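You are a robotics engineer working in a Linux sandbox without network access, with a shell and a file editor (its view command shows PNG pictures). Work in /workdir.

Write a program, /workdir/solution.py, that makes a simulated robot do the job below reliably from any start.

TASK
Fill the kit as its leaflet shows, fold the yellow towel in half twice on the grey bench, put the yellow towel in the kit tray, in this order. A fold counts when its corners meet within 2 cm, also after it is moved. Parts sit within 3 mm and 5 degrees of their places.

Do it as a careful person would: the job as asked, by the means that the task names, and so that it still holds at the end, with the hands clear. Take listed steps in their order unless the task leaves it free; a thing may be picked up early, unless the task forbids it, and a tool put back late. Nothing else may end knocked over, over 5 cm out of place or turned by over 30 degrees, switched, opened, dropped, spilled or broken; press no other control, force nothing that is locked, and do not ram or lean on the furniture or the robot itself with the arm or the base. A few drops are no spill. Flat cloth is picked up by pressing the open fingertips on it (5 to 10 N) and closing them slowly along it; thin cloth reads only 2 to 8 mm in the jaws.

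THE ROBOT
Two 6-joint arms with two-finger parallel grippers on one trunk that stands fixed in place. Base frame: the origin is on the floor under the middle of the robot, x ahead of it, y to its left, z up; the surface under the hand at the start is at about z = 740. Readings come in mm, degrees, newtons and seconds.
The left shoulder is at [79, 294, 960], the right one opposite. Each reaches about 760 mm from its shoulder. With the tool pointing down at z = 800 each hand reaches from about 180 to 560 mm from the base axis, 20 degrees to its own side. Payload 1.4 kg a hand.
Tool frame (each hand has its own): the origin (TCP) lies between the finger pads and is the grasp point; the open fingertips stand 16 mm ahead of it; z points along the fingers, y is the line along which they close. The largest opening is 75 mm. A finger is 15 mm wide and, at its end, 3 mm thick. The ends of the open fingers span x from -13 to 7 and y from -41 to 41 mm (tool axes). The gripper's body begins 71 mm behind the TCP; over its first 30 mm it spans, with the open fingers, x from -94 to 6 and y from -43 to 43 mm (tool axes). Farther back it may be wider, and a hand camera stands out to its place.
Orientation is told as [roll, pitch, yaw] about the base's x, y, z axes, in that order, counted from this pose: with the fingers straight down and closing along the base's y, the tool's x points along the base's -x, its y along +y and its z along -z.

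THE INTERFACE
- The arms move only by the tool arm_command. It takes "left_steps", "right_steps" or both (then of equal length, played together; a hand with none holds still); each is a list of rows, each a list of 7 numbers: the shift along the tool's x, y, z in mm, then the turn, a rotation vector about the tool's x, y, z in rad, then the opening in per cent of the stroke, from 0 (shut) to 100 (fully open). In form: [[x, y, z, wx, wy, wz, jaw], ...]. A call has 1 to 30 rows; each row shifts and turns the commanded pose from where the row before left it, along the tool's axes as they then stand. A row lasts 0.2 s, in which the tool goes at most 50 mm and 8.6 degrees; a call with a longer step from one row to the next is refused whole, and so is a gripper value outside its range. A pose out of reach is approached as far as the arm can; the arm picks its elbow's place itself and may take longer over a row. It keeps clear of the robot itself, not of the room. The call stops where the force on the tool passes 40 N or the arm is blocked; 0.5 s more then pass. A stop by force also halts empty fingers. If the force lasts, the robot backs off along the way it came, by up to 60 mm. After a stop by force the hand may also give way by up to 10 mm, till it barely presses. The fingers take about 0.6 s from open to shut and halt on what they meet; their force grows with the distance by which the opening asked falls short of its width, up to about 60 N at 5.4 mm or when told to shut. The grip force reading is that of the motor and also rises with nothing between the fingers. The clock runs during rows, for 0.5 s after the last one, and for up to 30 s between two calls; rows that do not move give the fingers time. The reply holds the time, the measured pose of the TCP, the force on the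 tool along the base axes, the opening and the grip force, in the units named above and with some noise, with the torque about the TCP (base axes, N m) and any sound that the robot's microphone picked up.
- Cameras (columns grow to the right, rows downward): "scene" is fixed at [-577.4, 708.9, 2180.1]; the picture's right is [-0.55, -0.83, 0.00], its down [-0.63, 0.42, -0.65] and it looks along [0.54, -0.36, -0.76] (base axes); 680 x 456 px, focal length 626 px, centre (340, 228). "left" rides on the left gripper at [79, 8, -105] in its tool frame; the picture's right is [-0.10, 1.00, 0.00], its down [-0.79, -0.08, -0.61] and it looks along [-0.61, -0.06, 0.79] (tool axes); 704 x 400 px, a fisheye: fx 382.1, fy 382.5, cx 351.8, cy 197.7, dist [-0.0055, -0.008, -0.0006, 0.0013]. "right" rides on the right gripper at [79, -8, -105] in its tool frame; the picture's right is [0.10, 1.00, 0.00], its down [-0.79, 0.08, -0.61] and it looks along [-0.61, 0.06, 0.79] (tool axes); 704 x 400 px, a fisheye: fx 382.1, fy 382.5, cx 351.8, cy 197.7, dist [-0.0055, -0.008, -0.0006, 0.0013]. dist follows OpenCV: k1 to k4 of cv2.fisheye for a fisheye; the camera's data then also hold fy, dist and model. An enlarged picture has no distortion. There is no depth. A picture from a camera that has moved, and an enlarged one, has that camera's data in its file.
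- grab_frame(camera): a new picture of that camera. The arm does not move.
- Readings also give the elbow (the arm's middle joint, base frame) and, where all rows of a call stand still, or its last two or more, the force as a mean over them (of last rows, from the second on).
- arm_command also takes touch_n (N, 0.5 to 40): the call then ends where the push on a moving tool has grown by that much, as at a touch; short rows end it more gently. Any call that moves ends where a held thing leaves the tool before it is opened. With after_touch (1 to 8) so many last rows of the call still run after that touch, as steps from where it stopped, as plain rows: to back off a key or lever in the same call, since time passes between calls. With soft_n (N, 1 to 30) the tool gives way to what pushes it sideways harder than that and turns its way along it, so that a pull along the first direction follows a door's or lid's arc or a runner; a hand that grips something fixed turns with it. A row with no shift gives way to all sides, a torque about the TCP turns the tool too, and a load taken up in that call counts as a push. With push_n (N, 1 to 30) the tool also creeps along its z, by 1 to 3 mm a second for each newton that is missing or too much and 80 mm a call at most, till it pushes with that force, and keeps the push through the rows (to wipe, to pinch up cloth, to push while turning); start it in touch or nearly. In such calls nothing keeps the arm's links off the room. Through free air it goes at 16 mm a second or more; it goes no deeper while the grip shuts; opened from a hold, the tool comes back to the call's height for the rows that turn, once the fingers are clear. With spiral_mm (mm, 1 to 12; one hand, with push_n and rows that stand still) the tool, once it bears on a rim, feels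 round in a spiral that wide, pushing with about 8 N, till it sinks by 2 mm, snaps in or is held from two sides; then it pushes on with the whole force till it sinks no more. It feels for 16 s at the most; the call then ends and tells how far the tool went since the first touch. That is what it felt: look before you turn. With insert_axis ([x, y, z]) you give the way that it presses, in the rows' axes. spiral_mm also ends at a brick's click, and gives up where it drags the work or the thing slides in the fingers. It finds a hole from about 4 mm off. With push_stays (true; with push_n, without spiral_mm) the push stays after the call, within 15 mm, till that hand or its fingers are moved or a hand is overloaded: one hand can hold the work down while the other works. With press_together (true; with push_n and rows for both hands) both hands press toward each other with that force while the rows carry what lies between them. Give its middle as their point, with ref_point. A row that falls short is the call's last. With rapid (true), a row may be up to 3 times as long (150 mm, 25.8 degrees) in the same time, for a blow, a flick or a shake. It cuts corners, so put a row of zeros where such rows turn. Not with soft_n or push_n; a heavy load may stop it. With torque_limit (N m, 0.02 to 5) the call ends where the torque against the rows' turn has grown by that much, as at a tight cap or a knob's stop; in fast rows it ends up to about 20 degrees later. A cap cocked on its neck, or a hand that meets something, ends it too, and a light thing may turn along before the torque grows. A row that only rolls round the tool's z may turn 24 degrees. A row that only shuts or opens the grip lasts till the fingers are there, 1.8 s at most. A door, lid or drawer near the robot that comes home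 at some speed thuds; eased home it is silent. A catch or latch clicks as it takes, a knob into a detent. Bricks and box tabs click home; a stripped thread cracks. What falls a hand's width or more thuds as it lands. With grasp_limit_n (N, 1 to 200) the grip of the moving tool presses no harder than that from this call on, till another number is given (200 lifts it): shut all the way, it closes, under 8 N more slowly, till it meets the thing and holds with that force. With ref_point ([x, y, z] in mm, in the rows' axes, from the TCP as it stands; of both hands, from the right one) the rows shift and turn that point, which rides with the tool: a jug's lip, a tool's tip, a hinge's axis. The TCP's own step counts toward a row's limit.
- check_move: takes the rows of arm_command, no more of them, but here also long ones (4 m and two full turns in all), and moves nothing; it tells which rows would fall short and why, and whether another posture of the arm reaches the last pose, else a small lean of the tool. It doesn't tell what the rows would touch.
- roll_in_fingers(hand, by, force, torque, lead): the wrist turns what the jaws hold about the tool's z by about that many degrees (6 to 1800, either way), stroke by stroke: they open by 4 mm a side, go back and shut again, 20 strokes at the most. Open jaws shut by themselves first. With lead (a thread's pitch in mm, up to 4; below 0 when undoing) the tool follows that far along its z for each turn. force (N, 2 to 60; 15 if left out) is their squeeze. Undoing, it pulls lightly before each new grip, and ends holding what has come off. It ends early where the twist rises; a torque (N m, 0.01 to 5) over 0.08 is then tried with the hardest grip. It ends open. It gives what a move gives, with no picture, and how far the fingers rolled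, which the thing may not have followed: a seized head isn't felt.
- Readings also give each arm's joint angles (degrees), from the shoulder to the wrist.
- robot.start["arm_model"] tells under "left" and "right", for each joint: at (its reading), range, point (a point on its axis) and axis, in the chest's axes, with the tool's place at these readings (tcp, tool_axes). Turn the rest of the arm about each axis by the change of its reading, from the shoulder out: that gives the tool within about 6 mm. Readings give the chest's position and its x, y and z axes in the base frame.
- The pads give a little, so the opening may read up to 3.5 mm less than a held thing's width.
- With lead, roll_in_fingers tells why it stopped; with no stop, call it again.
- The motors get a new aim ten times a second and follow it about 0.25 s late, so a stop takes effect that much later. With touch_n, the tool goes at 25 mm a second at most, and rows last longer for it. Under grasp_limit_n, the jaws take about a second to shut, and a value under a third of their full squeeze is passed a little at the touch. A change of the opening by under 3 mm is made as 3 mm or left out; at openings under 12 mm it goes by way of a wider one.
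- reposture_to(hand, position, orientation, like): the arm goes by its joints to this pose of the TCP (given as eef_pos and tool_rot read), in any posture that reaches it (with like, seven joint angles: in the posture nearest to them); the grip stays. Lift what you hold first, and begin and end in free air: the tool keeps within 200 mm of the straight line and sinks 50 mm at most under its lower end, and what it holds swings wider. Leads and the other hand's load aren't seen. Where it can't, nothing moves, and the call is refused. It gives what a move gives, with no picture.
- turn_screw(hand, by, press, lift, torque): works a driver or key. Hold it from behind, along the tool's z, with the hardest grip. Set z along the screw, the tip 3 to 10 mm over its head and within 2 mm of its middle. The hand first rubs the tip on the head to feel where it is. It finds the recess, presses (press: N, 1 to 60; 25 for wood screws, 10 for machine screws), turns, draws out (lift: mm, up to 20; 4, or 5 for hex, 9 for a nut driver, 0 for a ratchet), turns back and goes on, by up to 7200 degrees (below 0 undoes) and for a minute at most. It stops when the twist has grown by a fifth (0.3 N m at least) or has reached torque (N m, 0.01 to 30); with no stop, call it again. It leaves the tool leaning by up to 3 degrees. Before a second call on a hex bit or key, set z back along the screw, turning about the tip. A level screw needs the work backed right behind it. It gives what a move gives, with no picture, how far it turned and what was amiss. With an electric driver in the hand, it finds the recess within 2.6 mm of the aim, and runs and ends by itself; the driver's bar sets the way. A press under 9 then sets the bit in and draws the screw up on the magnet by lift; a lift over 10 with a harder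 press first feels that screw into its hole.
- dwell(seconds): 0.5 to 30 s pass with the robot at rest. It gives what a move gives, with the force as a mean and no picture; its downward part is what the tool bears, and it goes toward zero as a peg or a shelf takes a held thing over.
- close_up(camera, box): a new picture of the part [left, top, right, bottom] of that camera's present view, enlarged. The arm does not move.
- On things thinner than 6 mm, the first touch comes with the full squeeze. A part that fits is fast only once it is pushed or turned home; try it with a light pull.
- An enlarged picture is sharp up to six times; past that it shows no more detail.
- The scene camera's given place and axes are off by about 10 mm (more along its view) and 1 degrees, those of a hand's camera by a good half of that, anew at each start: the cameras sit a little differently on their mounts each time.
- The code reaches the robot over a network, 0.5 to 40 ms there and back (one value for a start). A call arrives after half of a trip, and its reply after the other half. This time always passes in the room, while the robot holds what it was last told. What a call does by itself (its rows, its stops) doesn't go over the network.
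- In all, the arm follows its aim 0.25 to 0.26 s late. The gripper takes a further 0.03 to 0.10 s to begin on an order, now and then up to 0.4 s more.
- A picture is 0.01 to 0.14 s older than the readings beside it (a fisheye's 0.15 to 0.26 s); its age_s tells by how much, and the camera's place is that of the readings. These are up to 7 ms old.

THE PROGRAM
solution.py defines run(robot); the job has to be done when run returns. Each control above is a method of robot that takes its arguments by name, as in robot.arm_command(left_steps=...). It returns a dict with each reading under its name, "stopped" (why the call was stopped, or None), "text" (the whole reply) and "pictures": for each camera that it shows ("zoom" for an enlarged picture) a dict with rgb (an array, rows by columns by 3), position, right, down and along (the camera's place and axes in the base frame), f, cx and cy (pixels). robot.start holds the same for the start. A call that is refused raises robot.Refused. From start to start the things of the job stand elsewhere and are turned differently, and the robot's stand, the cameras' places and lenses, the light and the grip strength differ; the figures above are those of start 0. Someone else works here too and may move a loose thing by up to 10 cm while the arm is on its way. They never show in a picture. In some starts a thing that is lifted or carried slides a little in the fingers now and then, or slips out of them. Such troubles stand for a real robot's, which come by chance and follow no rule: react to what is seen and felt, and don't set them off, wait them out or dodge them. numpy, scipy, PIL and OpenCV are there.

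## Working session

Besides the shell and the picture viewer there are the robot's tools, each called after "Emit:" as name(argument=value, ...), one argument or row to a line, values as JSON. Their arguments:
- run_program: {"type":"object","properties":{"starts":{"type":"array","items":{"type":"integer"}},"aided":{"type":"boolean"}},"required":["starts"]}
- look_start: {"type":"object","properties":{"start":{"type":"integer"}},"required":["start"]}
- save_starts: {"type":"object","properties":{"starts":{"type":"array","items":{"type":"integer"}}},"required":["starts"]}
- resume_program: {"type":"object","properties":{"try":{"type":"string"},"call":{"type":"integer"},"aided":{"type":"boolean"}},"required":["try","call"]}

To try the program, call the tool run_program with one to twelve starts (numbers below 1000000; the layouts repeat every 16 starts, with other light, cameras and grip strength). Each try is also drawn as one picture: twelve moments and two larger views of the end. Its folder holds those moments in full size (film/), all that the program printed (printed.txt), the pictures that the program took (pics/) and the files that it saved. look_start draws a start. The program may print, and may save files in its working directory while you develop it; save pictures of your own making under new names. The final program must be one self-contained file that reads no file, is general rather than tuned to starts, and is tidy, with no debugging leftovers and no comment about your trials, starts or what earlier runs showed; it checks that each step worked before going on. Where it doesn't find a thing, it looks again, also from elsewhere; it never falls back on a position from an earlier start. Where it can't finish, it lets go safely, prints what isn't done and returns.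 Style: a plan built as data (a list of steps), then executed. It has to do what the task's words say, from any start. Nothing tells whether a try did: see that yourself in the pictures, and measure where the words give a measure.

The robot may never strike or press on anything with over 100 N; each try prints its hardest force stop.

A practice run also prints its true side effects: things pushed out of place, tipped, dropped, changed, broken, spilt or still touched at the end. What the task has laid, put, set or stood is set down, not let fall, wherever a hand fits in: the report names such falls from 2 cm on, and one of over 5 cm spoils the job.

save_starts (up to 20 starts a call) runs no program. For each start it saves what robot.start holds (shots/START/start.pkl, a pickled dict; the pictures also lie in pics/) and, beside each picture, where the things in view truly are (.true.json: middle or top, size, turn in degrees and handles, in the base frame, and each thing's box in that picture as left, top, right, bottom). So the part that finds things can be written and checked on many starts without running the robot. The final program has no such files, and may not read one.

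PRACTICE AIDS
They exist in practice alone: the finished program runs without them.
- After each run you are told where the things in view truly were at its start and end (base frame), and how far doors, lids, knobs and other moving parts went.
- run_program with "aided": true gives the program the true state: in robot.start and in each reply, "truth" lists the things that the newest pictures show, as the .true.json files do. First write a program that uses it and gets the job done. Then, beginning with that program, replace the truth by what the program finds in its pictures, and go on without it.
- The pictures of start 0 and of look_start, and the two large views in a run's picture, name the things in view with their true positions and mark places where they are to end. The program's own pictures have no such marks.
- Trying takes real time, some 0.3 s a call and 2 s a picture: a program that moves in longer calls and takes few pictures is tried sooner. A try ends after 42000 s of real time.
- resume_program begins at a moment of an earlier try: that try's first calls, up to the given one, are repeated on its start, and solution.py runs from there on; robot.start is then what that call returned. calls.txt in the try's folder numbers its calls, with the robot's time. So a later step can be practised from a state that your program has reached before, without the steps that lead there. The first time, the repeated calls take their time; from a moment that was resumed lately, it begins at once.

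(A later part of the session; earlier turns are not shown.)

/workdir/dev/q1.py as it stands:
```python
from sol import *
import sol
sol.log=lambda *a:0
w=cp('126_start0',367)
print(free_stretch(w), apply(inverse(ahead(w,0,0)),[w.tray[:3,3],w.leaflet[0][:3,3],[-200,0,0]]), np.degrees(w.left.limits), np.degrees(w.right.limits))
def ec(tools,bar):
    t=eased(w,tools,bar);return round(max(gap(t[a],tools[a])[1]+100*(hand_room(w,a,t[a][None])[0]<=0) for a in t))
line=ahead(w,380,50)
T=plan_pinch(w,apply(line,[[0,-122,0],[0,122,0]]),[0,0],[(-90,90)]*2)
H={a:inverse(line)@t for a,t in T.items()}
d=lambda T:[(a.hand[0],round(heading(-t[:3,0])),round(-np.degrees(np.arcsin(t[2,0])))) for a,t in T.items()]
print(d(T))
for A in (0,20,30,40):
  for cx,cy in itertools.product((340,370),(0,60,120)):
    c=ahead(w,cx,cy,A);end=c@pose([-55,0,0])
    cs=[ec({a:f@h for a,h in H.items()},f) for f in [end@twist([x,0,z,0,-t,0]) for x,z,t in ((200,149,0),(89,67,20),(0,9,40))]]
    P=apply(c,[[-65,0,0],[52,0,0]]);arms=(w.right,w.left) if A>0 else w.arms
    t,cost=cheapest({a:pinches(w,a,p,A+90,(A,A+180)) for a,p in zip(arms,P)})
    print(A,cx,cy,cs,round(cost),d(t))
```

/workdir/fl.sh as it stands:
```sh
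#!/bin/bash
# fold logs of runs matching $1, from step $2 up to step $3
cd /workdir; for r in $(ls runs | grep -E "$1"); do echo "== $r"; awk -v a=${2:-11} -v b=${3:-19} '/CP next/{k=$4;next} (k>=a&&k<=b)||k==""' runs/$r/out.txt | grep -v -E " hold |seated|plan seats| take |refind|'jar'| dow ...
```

View /workdir/dev/v.png

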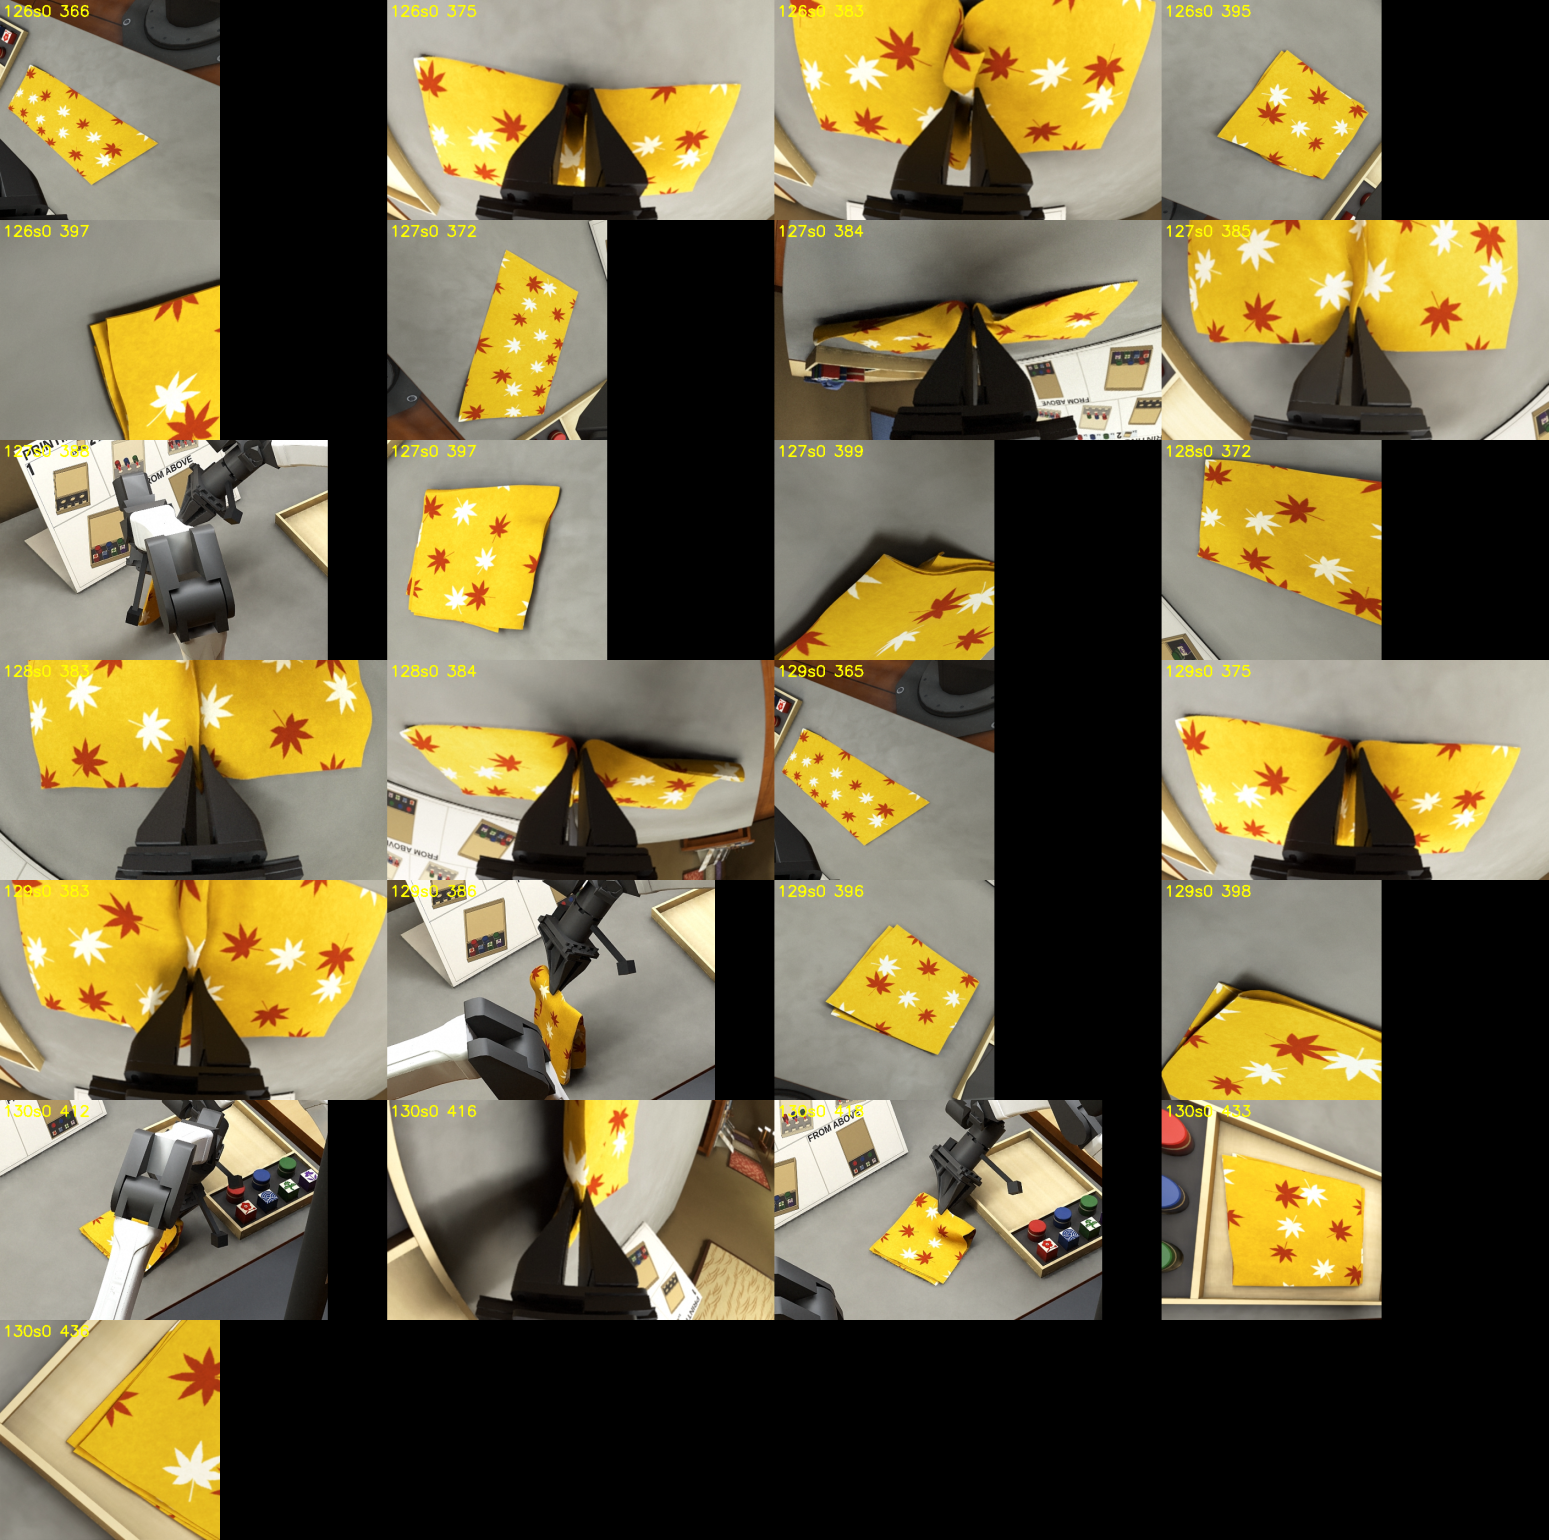

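```bash
cd /workdir; for r in 123_start0 124_start0 125_start0 128_start0; do echo == $r; grep -v "CP next" runs/$r/out.txt | cut -c1-170; done; ls runs/123_start0; ls dev/m*.py -lt | head -4; ./fl.sh '^131' 11 14 'hem|LE' 150 | head -70
```

```text
== 123_start0
355:  clamp 6.0 [5.3, 0.1, 5.0, 0.0]
356:  clamp 4.4 [4.4, 0.1, 4.6, 0.1]
357:  clamp 3.0 [3.7, 0.2, 3.6, 0.1]
358:  clamp 2.0 [2.5, 3.7, 2.5, 3.9]
358: shut 2.5/3.7N z1 2.5/3.9N z1 [[107,235,5],[-162,232,10],[-161,-101,1],[109,-96,6]]
358: 325.99 [[160., -122., 1.], [158., 121., 1.]] [[25,-164,5],[294,-160,10],[292,173,1],[22,167,6]]
360: hung 2.5/3.8N z147 2.5/4.5N z145 [[173,216,10],[135,214,9],[131,-111,4],[146,-108,7]]
362: laid 2.5/3.7N z8 2.5/4.1N z10 [[64,213,8],[63,214,1],[59,-121,1],[61,-116,7]]
368: shape 0.5 [-13. 47.] 0 [158. 336.] 4 [3, 4, 3, 4] [[64,213,7],[63,214,1],[59,-121,1],[61,-116,8]]
377:  clamp 6.0 [6.5, 3.7]
377: shut 16.6/0.0N z202 6.5/3.7N z2 [[39,205,7],[38,206,1],[28,-113,1],[29,-109,8]]
377: [[-252., 526., 202.], [-77., 2., 2.]] [[51,158,7],[50,159,1],[43,-160,1],[44,-156,8]]
387:  clamp 6.0 [6.0, 1.3]
388:  clamp 4.4 [5.2, 7.0]
388: shut 16.6/0.1N z202 5.2/7.0N z2 [[40,190,7],[39,191,1],[33,-94,1],[33,-92,7]]
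388: [[-253., 526., 202.], [-3., 2., 2.]] [[52,143,7],[51,144,1],[48,-141,1],[48,-139,7]]
391: hung 16.6/0.0N z202 5.2/7.7N z152 [37,108,5] [[0,2,1],[-4,-13,6],[15,21,11]] SPREAD 39
393: laid 16.6/0.1N z202 5.2/6.4N z10 [43,35,1] [[3,-11,0],[2,1,2],[8,-5,12]] SPREAD 15
399: shape 0.25 [-28. -52.] 1 [156. 172.] 3 [3, 4, 4, 4] [43,35,1] [[3,-11,0],[2,1,2],[8,-5,12]] SPREAD 15
402: real time 294
== 124_start0
355:  clamp 6.0 [6.1, 0.0, 4.9, 0.1]
356:  clamp 4.4 [4.1, 0.1, 4.1, 0.5]
357:  clamp 3.0 [2.6, 2.8, 3.7, 0.1]
358:  clamp 2.0 [2.6, 2.4, 2.5, 3.8]
359:  clamp 1.0 [2.3, 10.9]
359: shut 2.3/10.9N z1 2.5/3.8N z1 [[111,234,3],[-158,234,9],[-164,-98,1],[108,-97,6]]
359: 325.99 [[157., -122., 1.], [159., 121., 1.]] [[21,-163,3],[290,-162,9],[295,170,1],[23,168,6]]
361: hung 2.3/11.2N z147 2.5/3.8N z148 [[171,217,12],[134,215,10],[134,-112,7],[148,-108,9]]
363: laid 2.3/10.6N z7 2.5/3.9N z11 [[63,214,7],[63,214,1],[59,-121,1],[62,-116,8]]
369: shape 0.5 [-13. 47.] 0 [158. 337.] 7 [3, 5, 3, 3] [[63,214,7],[63,214,1],[59,-121,1],[62,-116,7]]
378: STOP stopped in row 1 right hand: the held thing left the tool; the commanded pose is now the measured one
378:  clamp 6.0 [7.4, 8.1]
378: shut 16.3/0.0N z201 7.4/8.1N z3 [[40,206,6],[39,207,1],[28,-114,1],[30,-110,8]]
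378: [[-248., 527., 201.], [-75., 3., 3.]] [[53,159,6],[52,160,1],[41,-161,1],[43,-157,8]]
387: STOP stopped in row 5 right hand: the held thing left the tool; the commanded pose is now the measured one
388: shut 16.3/0.1N z201 14.6/8.6N z2 [[41,190,5],[38,199,1],[35,-104,1],[37,-100,8]]
388: [[-248., 527., 201.], [-3., -1., 2.]] [[54,143,5],[51,152,1],[48,-151,1],[50,-147,8]]
390: STOP stopped in row 14 right hand: the held thing left the tool; the commanded pose is now the measured one
392: hung 16.3/0.1N z201 10.4/0.0N z153 [[49,89,2],[46,84,1],[49,-1,1],[49,1,3]]
394: laid 16.3/0.0N z201 10.4/0.0N z7 [[49,89,2],[46,84,1],[49,-1,1],[49,1,3]]
400: shape 0.15 [-29. 54.] -4 [161. 100.] 10 [13, 6, 8, 2] [[49,89,2],[46,84,1],[49,-1,1],[49,1,3]]
403: real time 278
== 125_start0
373: shut 16.3/0.0N z203 1.9/0.0N z0 [[63,214,7],[63,214,1],[59,-121,1],[62,-116,7]]
373: FAIL fold the towel again the fingers did not catch the cloth
375: real time 135
== 128_start0
346: hem 326 332 180 318.0 [5. 2.] True [[1,-162,6],[317,-161,10],[316,171,1],[-1,168,3]]
355:  clamp 4.2 ['l', 4.6, 0.1, 'r', 3.8, 0.1] 787.1
356:  clamp 3.0 ['l', 1.9, 60.0, 'r', 3.8, 0.0] 788.8
357:  clamp 2.0 ['l', 3.6, 0.1, 'r', 2.5, 4.3] 790.4
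358:  clamp 1.2 ['l', 2.3, 12.6, 'r', 2.5, 4.0] 791.8
358: shut 2.3/12.6N z1 2.5/4.0N z1 [[108,234,6],[-160,233,11],[-162,-100,1],[108,-97,6]]
360: hung 2.3/12.1N z154 2.5/4.2N z157 [[-4,318,12],[-36,299,18],[176,53,17],[183,81,19]]
361: laid 2.3/12.1N z12 2.5/3.7N z10 [[-76,279,1],[-98,231,1],[139,30,1],[140,30,8]]
371: shape 0.49 [-26. 104.] 41 [158. 331.] 4 [2, 6, 3, 2] [[-77,279,4],[-100,231,1],[138,29,1],[140,29,7]]
380: STOP stopped in row 12 left hand: the held thing left the tool; the commanded pose is now the measured one
382:  clamp 4.2 ['r', 4.4, 2.9, 'l', 5.5, 10.3] 873.4
382: shut 5.5/10.3N z4 4.4/2.9N z4 [[-67,264,4],[-93,220,1],[124,38,1],[124,37,7]]
382: [[53., 1., 4.], [-66., 2., 4.]] [[74,148,4],[26,132,1],[71,-148,1],[70,-149,7]]
385: STOP stopped in row 5 right hand: the held thing left the tool; the commanded pose is now the measured one
387: REACH ['left hand o: row 17 row 17: the arm would meet the other arm; short by 3.0 mm and 6.0 degrees'] [[49., -23., 24., 61., 58., -18.], [-49., -46., 46., 69., -29
388: REACH ['left hand o: row 1 row 1: the arm would meet the other arm; short by 5.0 mm and 8.0 degrees'] [[52., -36., 61., 9., 50., -67.], [-41., -37., 42., 52., -38., 
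388: FAIL fold the towel again the hands did not get where they were sent
392: real time 316
calls.txt
cp365.pkl
film
film.png
out.txt
pics
printed.txt
solution.py
views.pkl
-rw-r--r-- 1 agent agent   71 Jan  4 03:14 dev/m4.py
-rw-r--r-- 1 agent agent 1729 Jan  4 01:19 dev/m5.py
-rw-r--r-- 1 agent agent  854 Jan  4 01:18 dev/m7.py
-rw-r--r-- 1 agent agent  780 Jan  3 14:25 dev/m11.py
== 131_start0
431: shut 2.5/3.8N z1 2.8/0.8N z1 [[133,-119,6],[-131,-115,6],[-124,216,3],[115,186,1]]
431: FAIL fold the towel once the fingers did not catch the cloth
== 131_start1
383: shut 2.8/0.3N z1 2.8/1.2N z2 [[127,237,1],[-71,218,24],[-59,-107,9],[150,-98,7]]
383: FAIL fold the towel once the fingers did not catch the cloth
507: shut 2.5/3.3N z2 14.7/7.7N z2 [[106,236,1],[-106,210,1],[-95,-113,6],[140,-97,1]]
510: hung 2.5/3.1N z148 2.1/0.1N z150 [[233,259,20],[166,198,46],[-21,129,6],[112,-17,1]]
511: laid 2.5/3.0N z10 2.1/0.1N z8 [[74,279,1],[36,154,3],[-50,136,4],[112,-15,1]]
520: shape 0.44 [26 137] 32 [170 301] 41 [[15,311,1],[-29,178,1],[-58,137,1],[117,0,1]]
521: FAIL check the first fold the towel's corners do not meet
== 131_start10
33: cal left [0.9 1.8 1.6 1 1.1 1.2 0.9 0.9 0.8 0.7]
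59: cal right [0.9 0.7 1.3 1 0.8 1.4 0.7 1.6 0.7 1.1]
341: shut 2.8/1.5N z4 2.8/2.9N z-1 [[98,7,6],[127,318,1],[-83,343,2],[-117,83,2]]
343: hung 2.8/2.0N z158 2.8/1.8N z158 [[189,39,14],[160,342,8],[156,350,7],[140,64,25]]
344: laid 2.8/2.5N z9 2.8/2.1N z9 [[73,40,1],[74,349,1],[69,354,1],[33,76,1]]
351: shape 0.5 [-9 196] 0 [168 316] 4 [3,6,5,3] [[73,40,1],[74,349,1],[69,354,1],[33,76,1]]
360: shut 17.7/0.1N z203 8.5/0.1N z-1 [[56,42,1],[56,348,1],[51,353,1],[21,82,1]]
360: [-75 0 -1] [[64,-155,1],[65,151,1],[60,156,1],[29,-114,1]]
368: shut 17.7/0.0N z203 5.1/11.6N z-2 [[57,53,1],[34,319,4],[48,339,1],[21,90,1]]
368: [-1 -0 -2] [[65,-144,1],[43,123,4],[57,142,1],[29,-106,1]]
371: hung 17.7/0.0N z203 5.1/11.5N z157 [36,339,12] [[14,-41,4],[1,2,9],[-25,7,21]] SPREAD 64
372: laid 17.7/0.0N z203 5.1/12.5N z12 [63,171,1] [[-17,18,0],[-15,10,3],[-37,0,7]] SPREAD 38
380: shape 0.25 [-18 101] 93 [163 164] 7 [3,10,8,3] [63,171,1] [[-17,18,0],[-14,11,3],[-36,0,7]] SPREAD 37
== 131_start11
30: cal left [1.2 1.3 1.8 0.9 1.6 1.2 1.9 1 1.2 0.8]
55: cal right [1.3 0.6 0.5 0.8 0.7 0.9 1.3 1.2 1.7 0.6]
427: shut 2.7/1.5N z2 2.1/54.2N z2 [[78,-59,1],[75,257,1],[-153,257,14],[-108,-43,3]]
429: hung 2.7/1.0N z155 2.1/53.9N z153 [[127,-65,1],[77,247,1],[93,249,23],[90,-53,28]]
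430: laid 2.7/1.0N z7 2.1/53.7N z5 [[6,-63,1],[1,253,1],[-2,248,1],[-3,-63,1]]
440: shape 0.5 [-67 96] 0 [166 316] 4 [3,1,3,1] [[6,-63,1],[1,253,1],[-2,248,1],[-3,-63,1]]
450: shut 17.7/0.1N z200 7.2/0.4N z0 [[-13,-60,1],[-18,250,1],[-20,246,1],[-21,-59,1]]
450: [-74 -1 0] [[54,-156,1],[49,154,1],[47,150,1],[46,-155,1]]
458: shut 17.7/0.1N z200 6.9/6.5N z1 [[-12,-49,1],[-21,239,1],[-26,236,1],[-18,-49,1]]
458: [-0 0 1] [[55,-145,1],[46,143,1],[41,140,1],[49,-145,1]]
461: hung 17.7/0.1N z200 5.7/11.6N z159 [-43,172,11] [[25,34,2],[24,38,3],[19,41,7]] SPREAD 46
462: laid 17.7/0.1N z200 5.7/12.6N z10 [[-66,70,1],[17,76,6],[-5,80,4],[-8,82,5]]
470: shape 0.23 [-71 4] 86 [162 156] 19 [26,2,10,3] [[-66,70,1],[18,77,4],[-5,80,4],[-8,83,4]]
473: FAIL check the second fold the towel's corners do not meet
== 131_start12
== 131_start13
298: shut 2.6/5.0N z1 2.6/3.8N z1 [[81,315,1],[-103,262,15],[-226,23,1],[34,-14,13]]
300: hung 2.6/4.4N z146 2.6/3.7N z145 [[183,270,16],[137,228,56],[159,-52,3],[194,-51,15]]
301: laid 2.6/5.1N z6 2.6/3.7N z6 [[55,270,1],[-36,219,1],[57,-48,1],[54,-60,12]]
308: shape 0.44 [-66 156] 3 [154 309] 27 [1,4,32,3] [[-39,328,1],[-128,246,1],[17,18,1],[15,6,11]]
309: FAIL check the first fold the towel's corners do not meet
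== 131_start14
291: shut 2.7/2.5N z1 2.3/3.5N z-1 [[141,-65,1],[-120,-70,12],[-141,259,1],[121,267,9]]
293: hung 2.7/2.3N z149 2.3/3.4N z152 [[174,-71,14],[143,-63,16],[163,256,8],[178,247,14]]
294: laid 2.7/2.4N z11 2.3/3.8N z7 [[63,-78,7],[62,-76,1],[64,256,1],[60,251,11]]
301: shape 0.5 [-14 88] -1 [157 337] 4 [3,2,4,7] [[63,-79,7],[62,-76,1],[64,256,1],[61,251,11]]
311: shut 17.6/0.0N z206 12.1/7.2N z-1 [[47,-74,7],[47,-72,1],[46,252,1],[42,247,12]]
311: [-70 -1 -1] [[63,-161,7],[63,-159,1],[59,165,1],[55,160,12]]
319: shut 17.6/0.0N z206 6.6/18.5N z-1 [[46,-64,7],[46,-62,1],[22,246,1],[17,240,11]]
319: [1 0 -1] [[62,-151,7],[62,-149,1],[35,158,1],[30,152,11]]
322: hung 17.6/0.1N z206 5.1/7.8N z165 [[28,195,1],[36,224,3],[0,247,1],[-8,275,21]]
323: laid 17.6/0.1N z206 5.1/7.5N z8 [49,97,1] [[-42,13,0],[-12,4,10],[-55,5,13]] SPREAD 57
331: shape 0.26 [-20 8] 108 [165 173] 15 [12,11,14,12] [49,97,1] [[-42,14,0],[-12,4,10],[-55,6,12]] SPREAD 57
334: FAIL check the second fold the towel's corners do not meet
417: shut 2.7/2.7N z1 2.7/33.8N z-1 [[113,290,1],[-130,237,1],[-86,-71,1],[145,-28,17]]
419: hung 2.7/2.0N z151 2.7/33.7N z142 [[202,266,22],[153,230,16],[155,-68,28],[204,-25,13]]
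420: laid 2.7/3.0N z10 2.7/34.0N z8 [[57,264,4],[50,257,2],[37,-77,1],[57,-57,15]]
429: shape 0.48 [-13 99] 0 [153 332] 7 [0,9,9,4] [[57,265,4],[51,257,2],[40,-73,1],[59,-52,18]]
439: shut 17.9/0.1N z203 12.5/7.3N z-0 [[42,264,4],[37,256,2],[24,-68,1],[45,-51,16]]
439: [-67 0 -0] [[55,165,4],[50,157,2],[37,-167,1],[58,-150,16]]
447: shut 17.9/0.1N z203 5.1/11.3N z-1 [[44,256,4],[39,248,2],[31,-59,1],[50,-43,16]]
447: [0 1 -1] [[57,157,4],[52,149,2],[44,-158,1],[63,-142,16]]
450: hung 17.9/0.0N z203 5.1/11.5N z168 [41,218,12] [[1,14,3],[14,-1,5],[4,-33,6]] SPREAD 47
451: laid 17.9/0.1N z203 5.1/11.5N z8 [41,95,1] [[16,-2,12],[-5,1,12],[21,-23,13]] SPREAD 35
```

```bash
cd /workdir; cat ed dev/ed.py | head -40; grep -h " shape " runs/13[23]*/out.txt | awk '$3>0.8' | sed 's/\.\([] ,]\)/\1/g' | cut -d' ' -f3- | cut -c1-130 | head -40; cat dev/q2.py | head -40
```

```text
#!/bin/bash
cd /workdir/dev; (echo "from ed import F"; cat) | python3 -
class F:
    def __init__(s,n):
        import glob;s.p=glob.glob(f'/workdir/src/{n}_*.py')[0] if len(n)==1 else '/workdir/'+n;s.t=open(s.p).read()
    def sub(s,a,b,new):
        i=s.t.index(a);j=s.t.index(b,i+1) if b else len(s.t);s.t=s.t[:i]+new+s.t[j:];return s.w()
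    def rep(s,a,b):
        assert a in s.t,a;s.t=s.t.replace(a,b);return s.w()
    def w(s):open(s.p,'w').write(s.t);return s
0.92 [-45 208] -2 [295 332] 13 [19, 4, 5, 4] [[97,38,1],[-178,88,1],[-204,367,1],[101,367,1]]
0.83 [-43 187] 23 [307 327] 67 [[164,93,1],[-124,-33,1],[-100,290,1],[27,376,1]]
0.95 [0 37] -177 [321 313] 11 [0, 8, -1, 15] [[-155,-128,12],[-163,181,8],[151,204,8],[152,-90,1]]
0.82 [-53 48] -4 [281 312] 12 [12, 14, 0, -2] [[-228,-88,-40],[-192,215,10],[98,195,8],[60,-100,1]]
0.85 [37 83] 175 [309 307] 42 [[-139,-58,4],[-88,247,10],[130,209,9],[193,-77,1]]
0.81 [-54 43] -3 [277 312] 7 [9, 4, 7, -1] [[-225,-96,-40],[-203,206,10],[85,187,7],[75,-118,1]]
0.9 [-19 56] 4 [304 331] 48 [[142,-103,1],[-140,-37,1],[-191,200,1],[106,210,1]]
0.82 [47 59] -178 [287 315] 28 [9, 4, 16, 26] [[144,-71,1],[-70,-112,1],[-107,207,1],[163,209,1]]
0.9 [-46 69] 5 [298 327] 14 [5, 2, 15, 16] [[115,-81,11],[-183,-105,1],[-198,217,1],[70,227,1]]
0.92 [55 60] -177 [297 329] 19 [19, 6, 3, 10] [[210,-88,1],[-84,-116,1],[-104,211,1],[170,213,1]]
0.94 [-22 58] -1 [302 331] 13 [6, 4, 19, 0] [[133,-105,5],[-175,-103,2],[-170,233,1],[113,204,1]]
0.98 [60 58] -175 [311 332] 12 [16, 1, 5, -2] [[230,-95,9],[-79,-122,2],[-109,212,1],[184,216,1]]
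0.97 [-33 34] 2 [312 333] 14 [8, 1, 16, 17] [[128,-125,12],[-176,-142,2],[-179,188,1],[102,186,1]]
0.88 [73 11] -173 [298 329] 39 [[194,-142,20],[-47,-167,2],[-90,158,1],[204,153,1]]
0.91 [30 225] -177 [296 328] 14 [7, 3, 2, 8] [[188,73,3],[-108,48,1],[-127,384,1],[169,379,7]]
0.83 [-61 232] 7 [270 331] 21 [1, 1, 9, 20] [[94,89,8],[-213,47,2],[-228,365,-41],[44,413,3]]
0.96 [21 214] -176 [307 333] 6 [6, 8, 3, 3] [[186,57,6],[-124,32,2],[-147,359,1],[153,390,1]]
0.89 [14 97] 177 [311 311] 27 [9, 3, 3, 26] [[154,268,6],[166,-33,4],[-150,-50,1],[-131,262,5]]
0.88 [-42 102] 0 [300 312] 10 [3, 13, 1, 4] [[106,265,2],[105,-43,4],[-211,-56,1],[-193,257,3]]
0.88 [0 101] -179 [299 313] 11 [0, 7, 2, 8] [[146,267,4],[151,-45,5],[-148,-59,1],[-151,253,3]]
0.88 [-44 117] 3 [296 314] 7 [5, 7, 2, 8] [[93,285,4],[112,-26,5],[-200,-41,1],[-206,272,4]]
0.93 [-1 115] 175 [317 315] 19 [19, 2, 11, 4] [[146,262,4],[151,-50,5],[-171,-23,1],[-144,288,4]]
0.87 [-46 105] 0 [292 313] 4 [6, 6, 3, 0] [[97,262,8],[99,-48,5],[-214,-44,6],[-201,268,3]]
0.85 [80 144] -174 [274 332] 17 [10, -1, 24, 6] [[236,4,1],[-16,-2,1],[-77,300,4],[185,321,11]]
0.93 [-33 144] -7 [304 327] 25 [35, 5, 10, -1] [[100,-34,8],[-168,49,4],[-165,333,1],[129,287,11]]
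0.98 [77 146] -176 [310 334] 12 [6, 1, 14, 5] [[242,-5,2],[-70,-10,1],[-92,304,1],[212,316,10]]
0.87 [-45 117] 3 [297 311] 10 [-3, 5, 1, 14] [[-232,249,-14],[-204,-58,4],[112,-32,1],[94,284,3]]
0.96 [8 99] 179 [326 315] 22 [1, 6, 30, 6] [[-153,257,1],[-115,-21,1],[170,-54,3],[172,255,6]]
0.91 [-38 103] 1 [308 314] 18 [7, 4, 3, 7] [[-213,256,1],[-176,-27,1],[120,-49,3],[113,264,5]]
0.88 [5 108] -176 [296 313] 28 [4, 3, 7, 15] [[-158,251,1],[-131,-55,1],[147,-27,16],[165,266,15]]
0.91 [-38 109] 2 [307 315] 18 [-1, 3, 3, 8] [[-217,260,1],[-209,-54,1],[121,-31,15],[111,271,9]]
0.9 [13 109] -178 [312 314] 29 [3, 4, 12, 26] [[-150,261,1],[-116,-37,1],[145,-43,7],[174,262,17]]
0.9 [-39 98] 0 [305 311] 13 [3, 6, -1, 3] [[-209,255,3],[-215,-55,-2],[115,-54,7],[115,253,15]]
0.87 [-5 106] -180 [294 316] 21 [-2, 5, 7, 24] [[-156,261,3],[-149,-45,1],[121,-33,17],[150,266,9]]
0.93 [-37 103] -2 [310 315] 5 [6, 5, 4, 0] [[-206,269,3],[-193,-34,1],[103,-50,20],[124,251,6]]
0.89 [5 101] -178 [301 314] 7 [6, 0, 10, 1] [[-151,256,4],[-138,-54,1],[156,-51,15],[149,259,8]]
0.91 [-36 103] -3 [307 313] 18 [9, -4, 10, -2] [[-198,275,2],[-194,-25,1],[106,-55,18],[115,252,5]]
0.87 [-53 103] 2 [277 333] 21 [-1, 3, 5, 11] [[73,-55,1],[-185,-69,14],[-206,260,1],[73,260,1]]
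0.84 [64 99] -171 [271 332] 24 [6, 3, 2, 27] [[156,-47,2],[-45,-80,12],[-95,244,1],[191,265,1]]
0.86 [-54 112] 1 [274 333] 18 [-2, 5, 2, 6] [[66,-50,1],[-199,-60,12],[-209,274,1],[59,279,1]]
exec(open('q1.py').read().split('for A in')[0])
import json,glob
for s in range(16):
    for t in json.load(open(glob.glob(f'/workdir/shots/{s}/pics/*scene*.true.json')[0])):
        if isinstance(t,dict) and t['name']=='kit tray' and 'centre' in t:print(s,np.round(t['centre'][:2]),end='; ')
print()
w.tray=shifted(w.tray,[0,-100,0])
for A in (-30,-40):
  for cx,cy in itertools.product((350,375,405),(15,-30,-80)):
    c=ahead(w,cx,cy,A);end=c@pose([-55,0,0])
    st=((170,149,0),(140,129,5),(89,67,20),(0,9,40))
    cs=[ec({a:f@h for a,h in H.items()},f) for f in [end@twist([x,0,z,0,-t,0]) for x,z,t in st]]
    P=apply(c,[[-65,0,0],[55,0,0]]);arms=w.arms
    t,cost=cheapest({a:pinches(w,a,p,A+90,(A,A+180)) for a,p in zip(arms,P)})
    H2={a:inverse(c@pose([0,0,0],yawed(90)))@x for a,x in t.items()};end=ahead(w,340,-90,45)
    c2=[ec({a:f@h for a,h in H2.items()},f) for f in [end@twist([x,0,z,0,-t,0]) for x,z,t in st]]
    print(A,cx,cy,cs,round(cost),d(t),c2)
```

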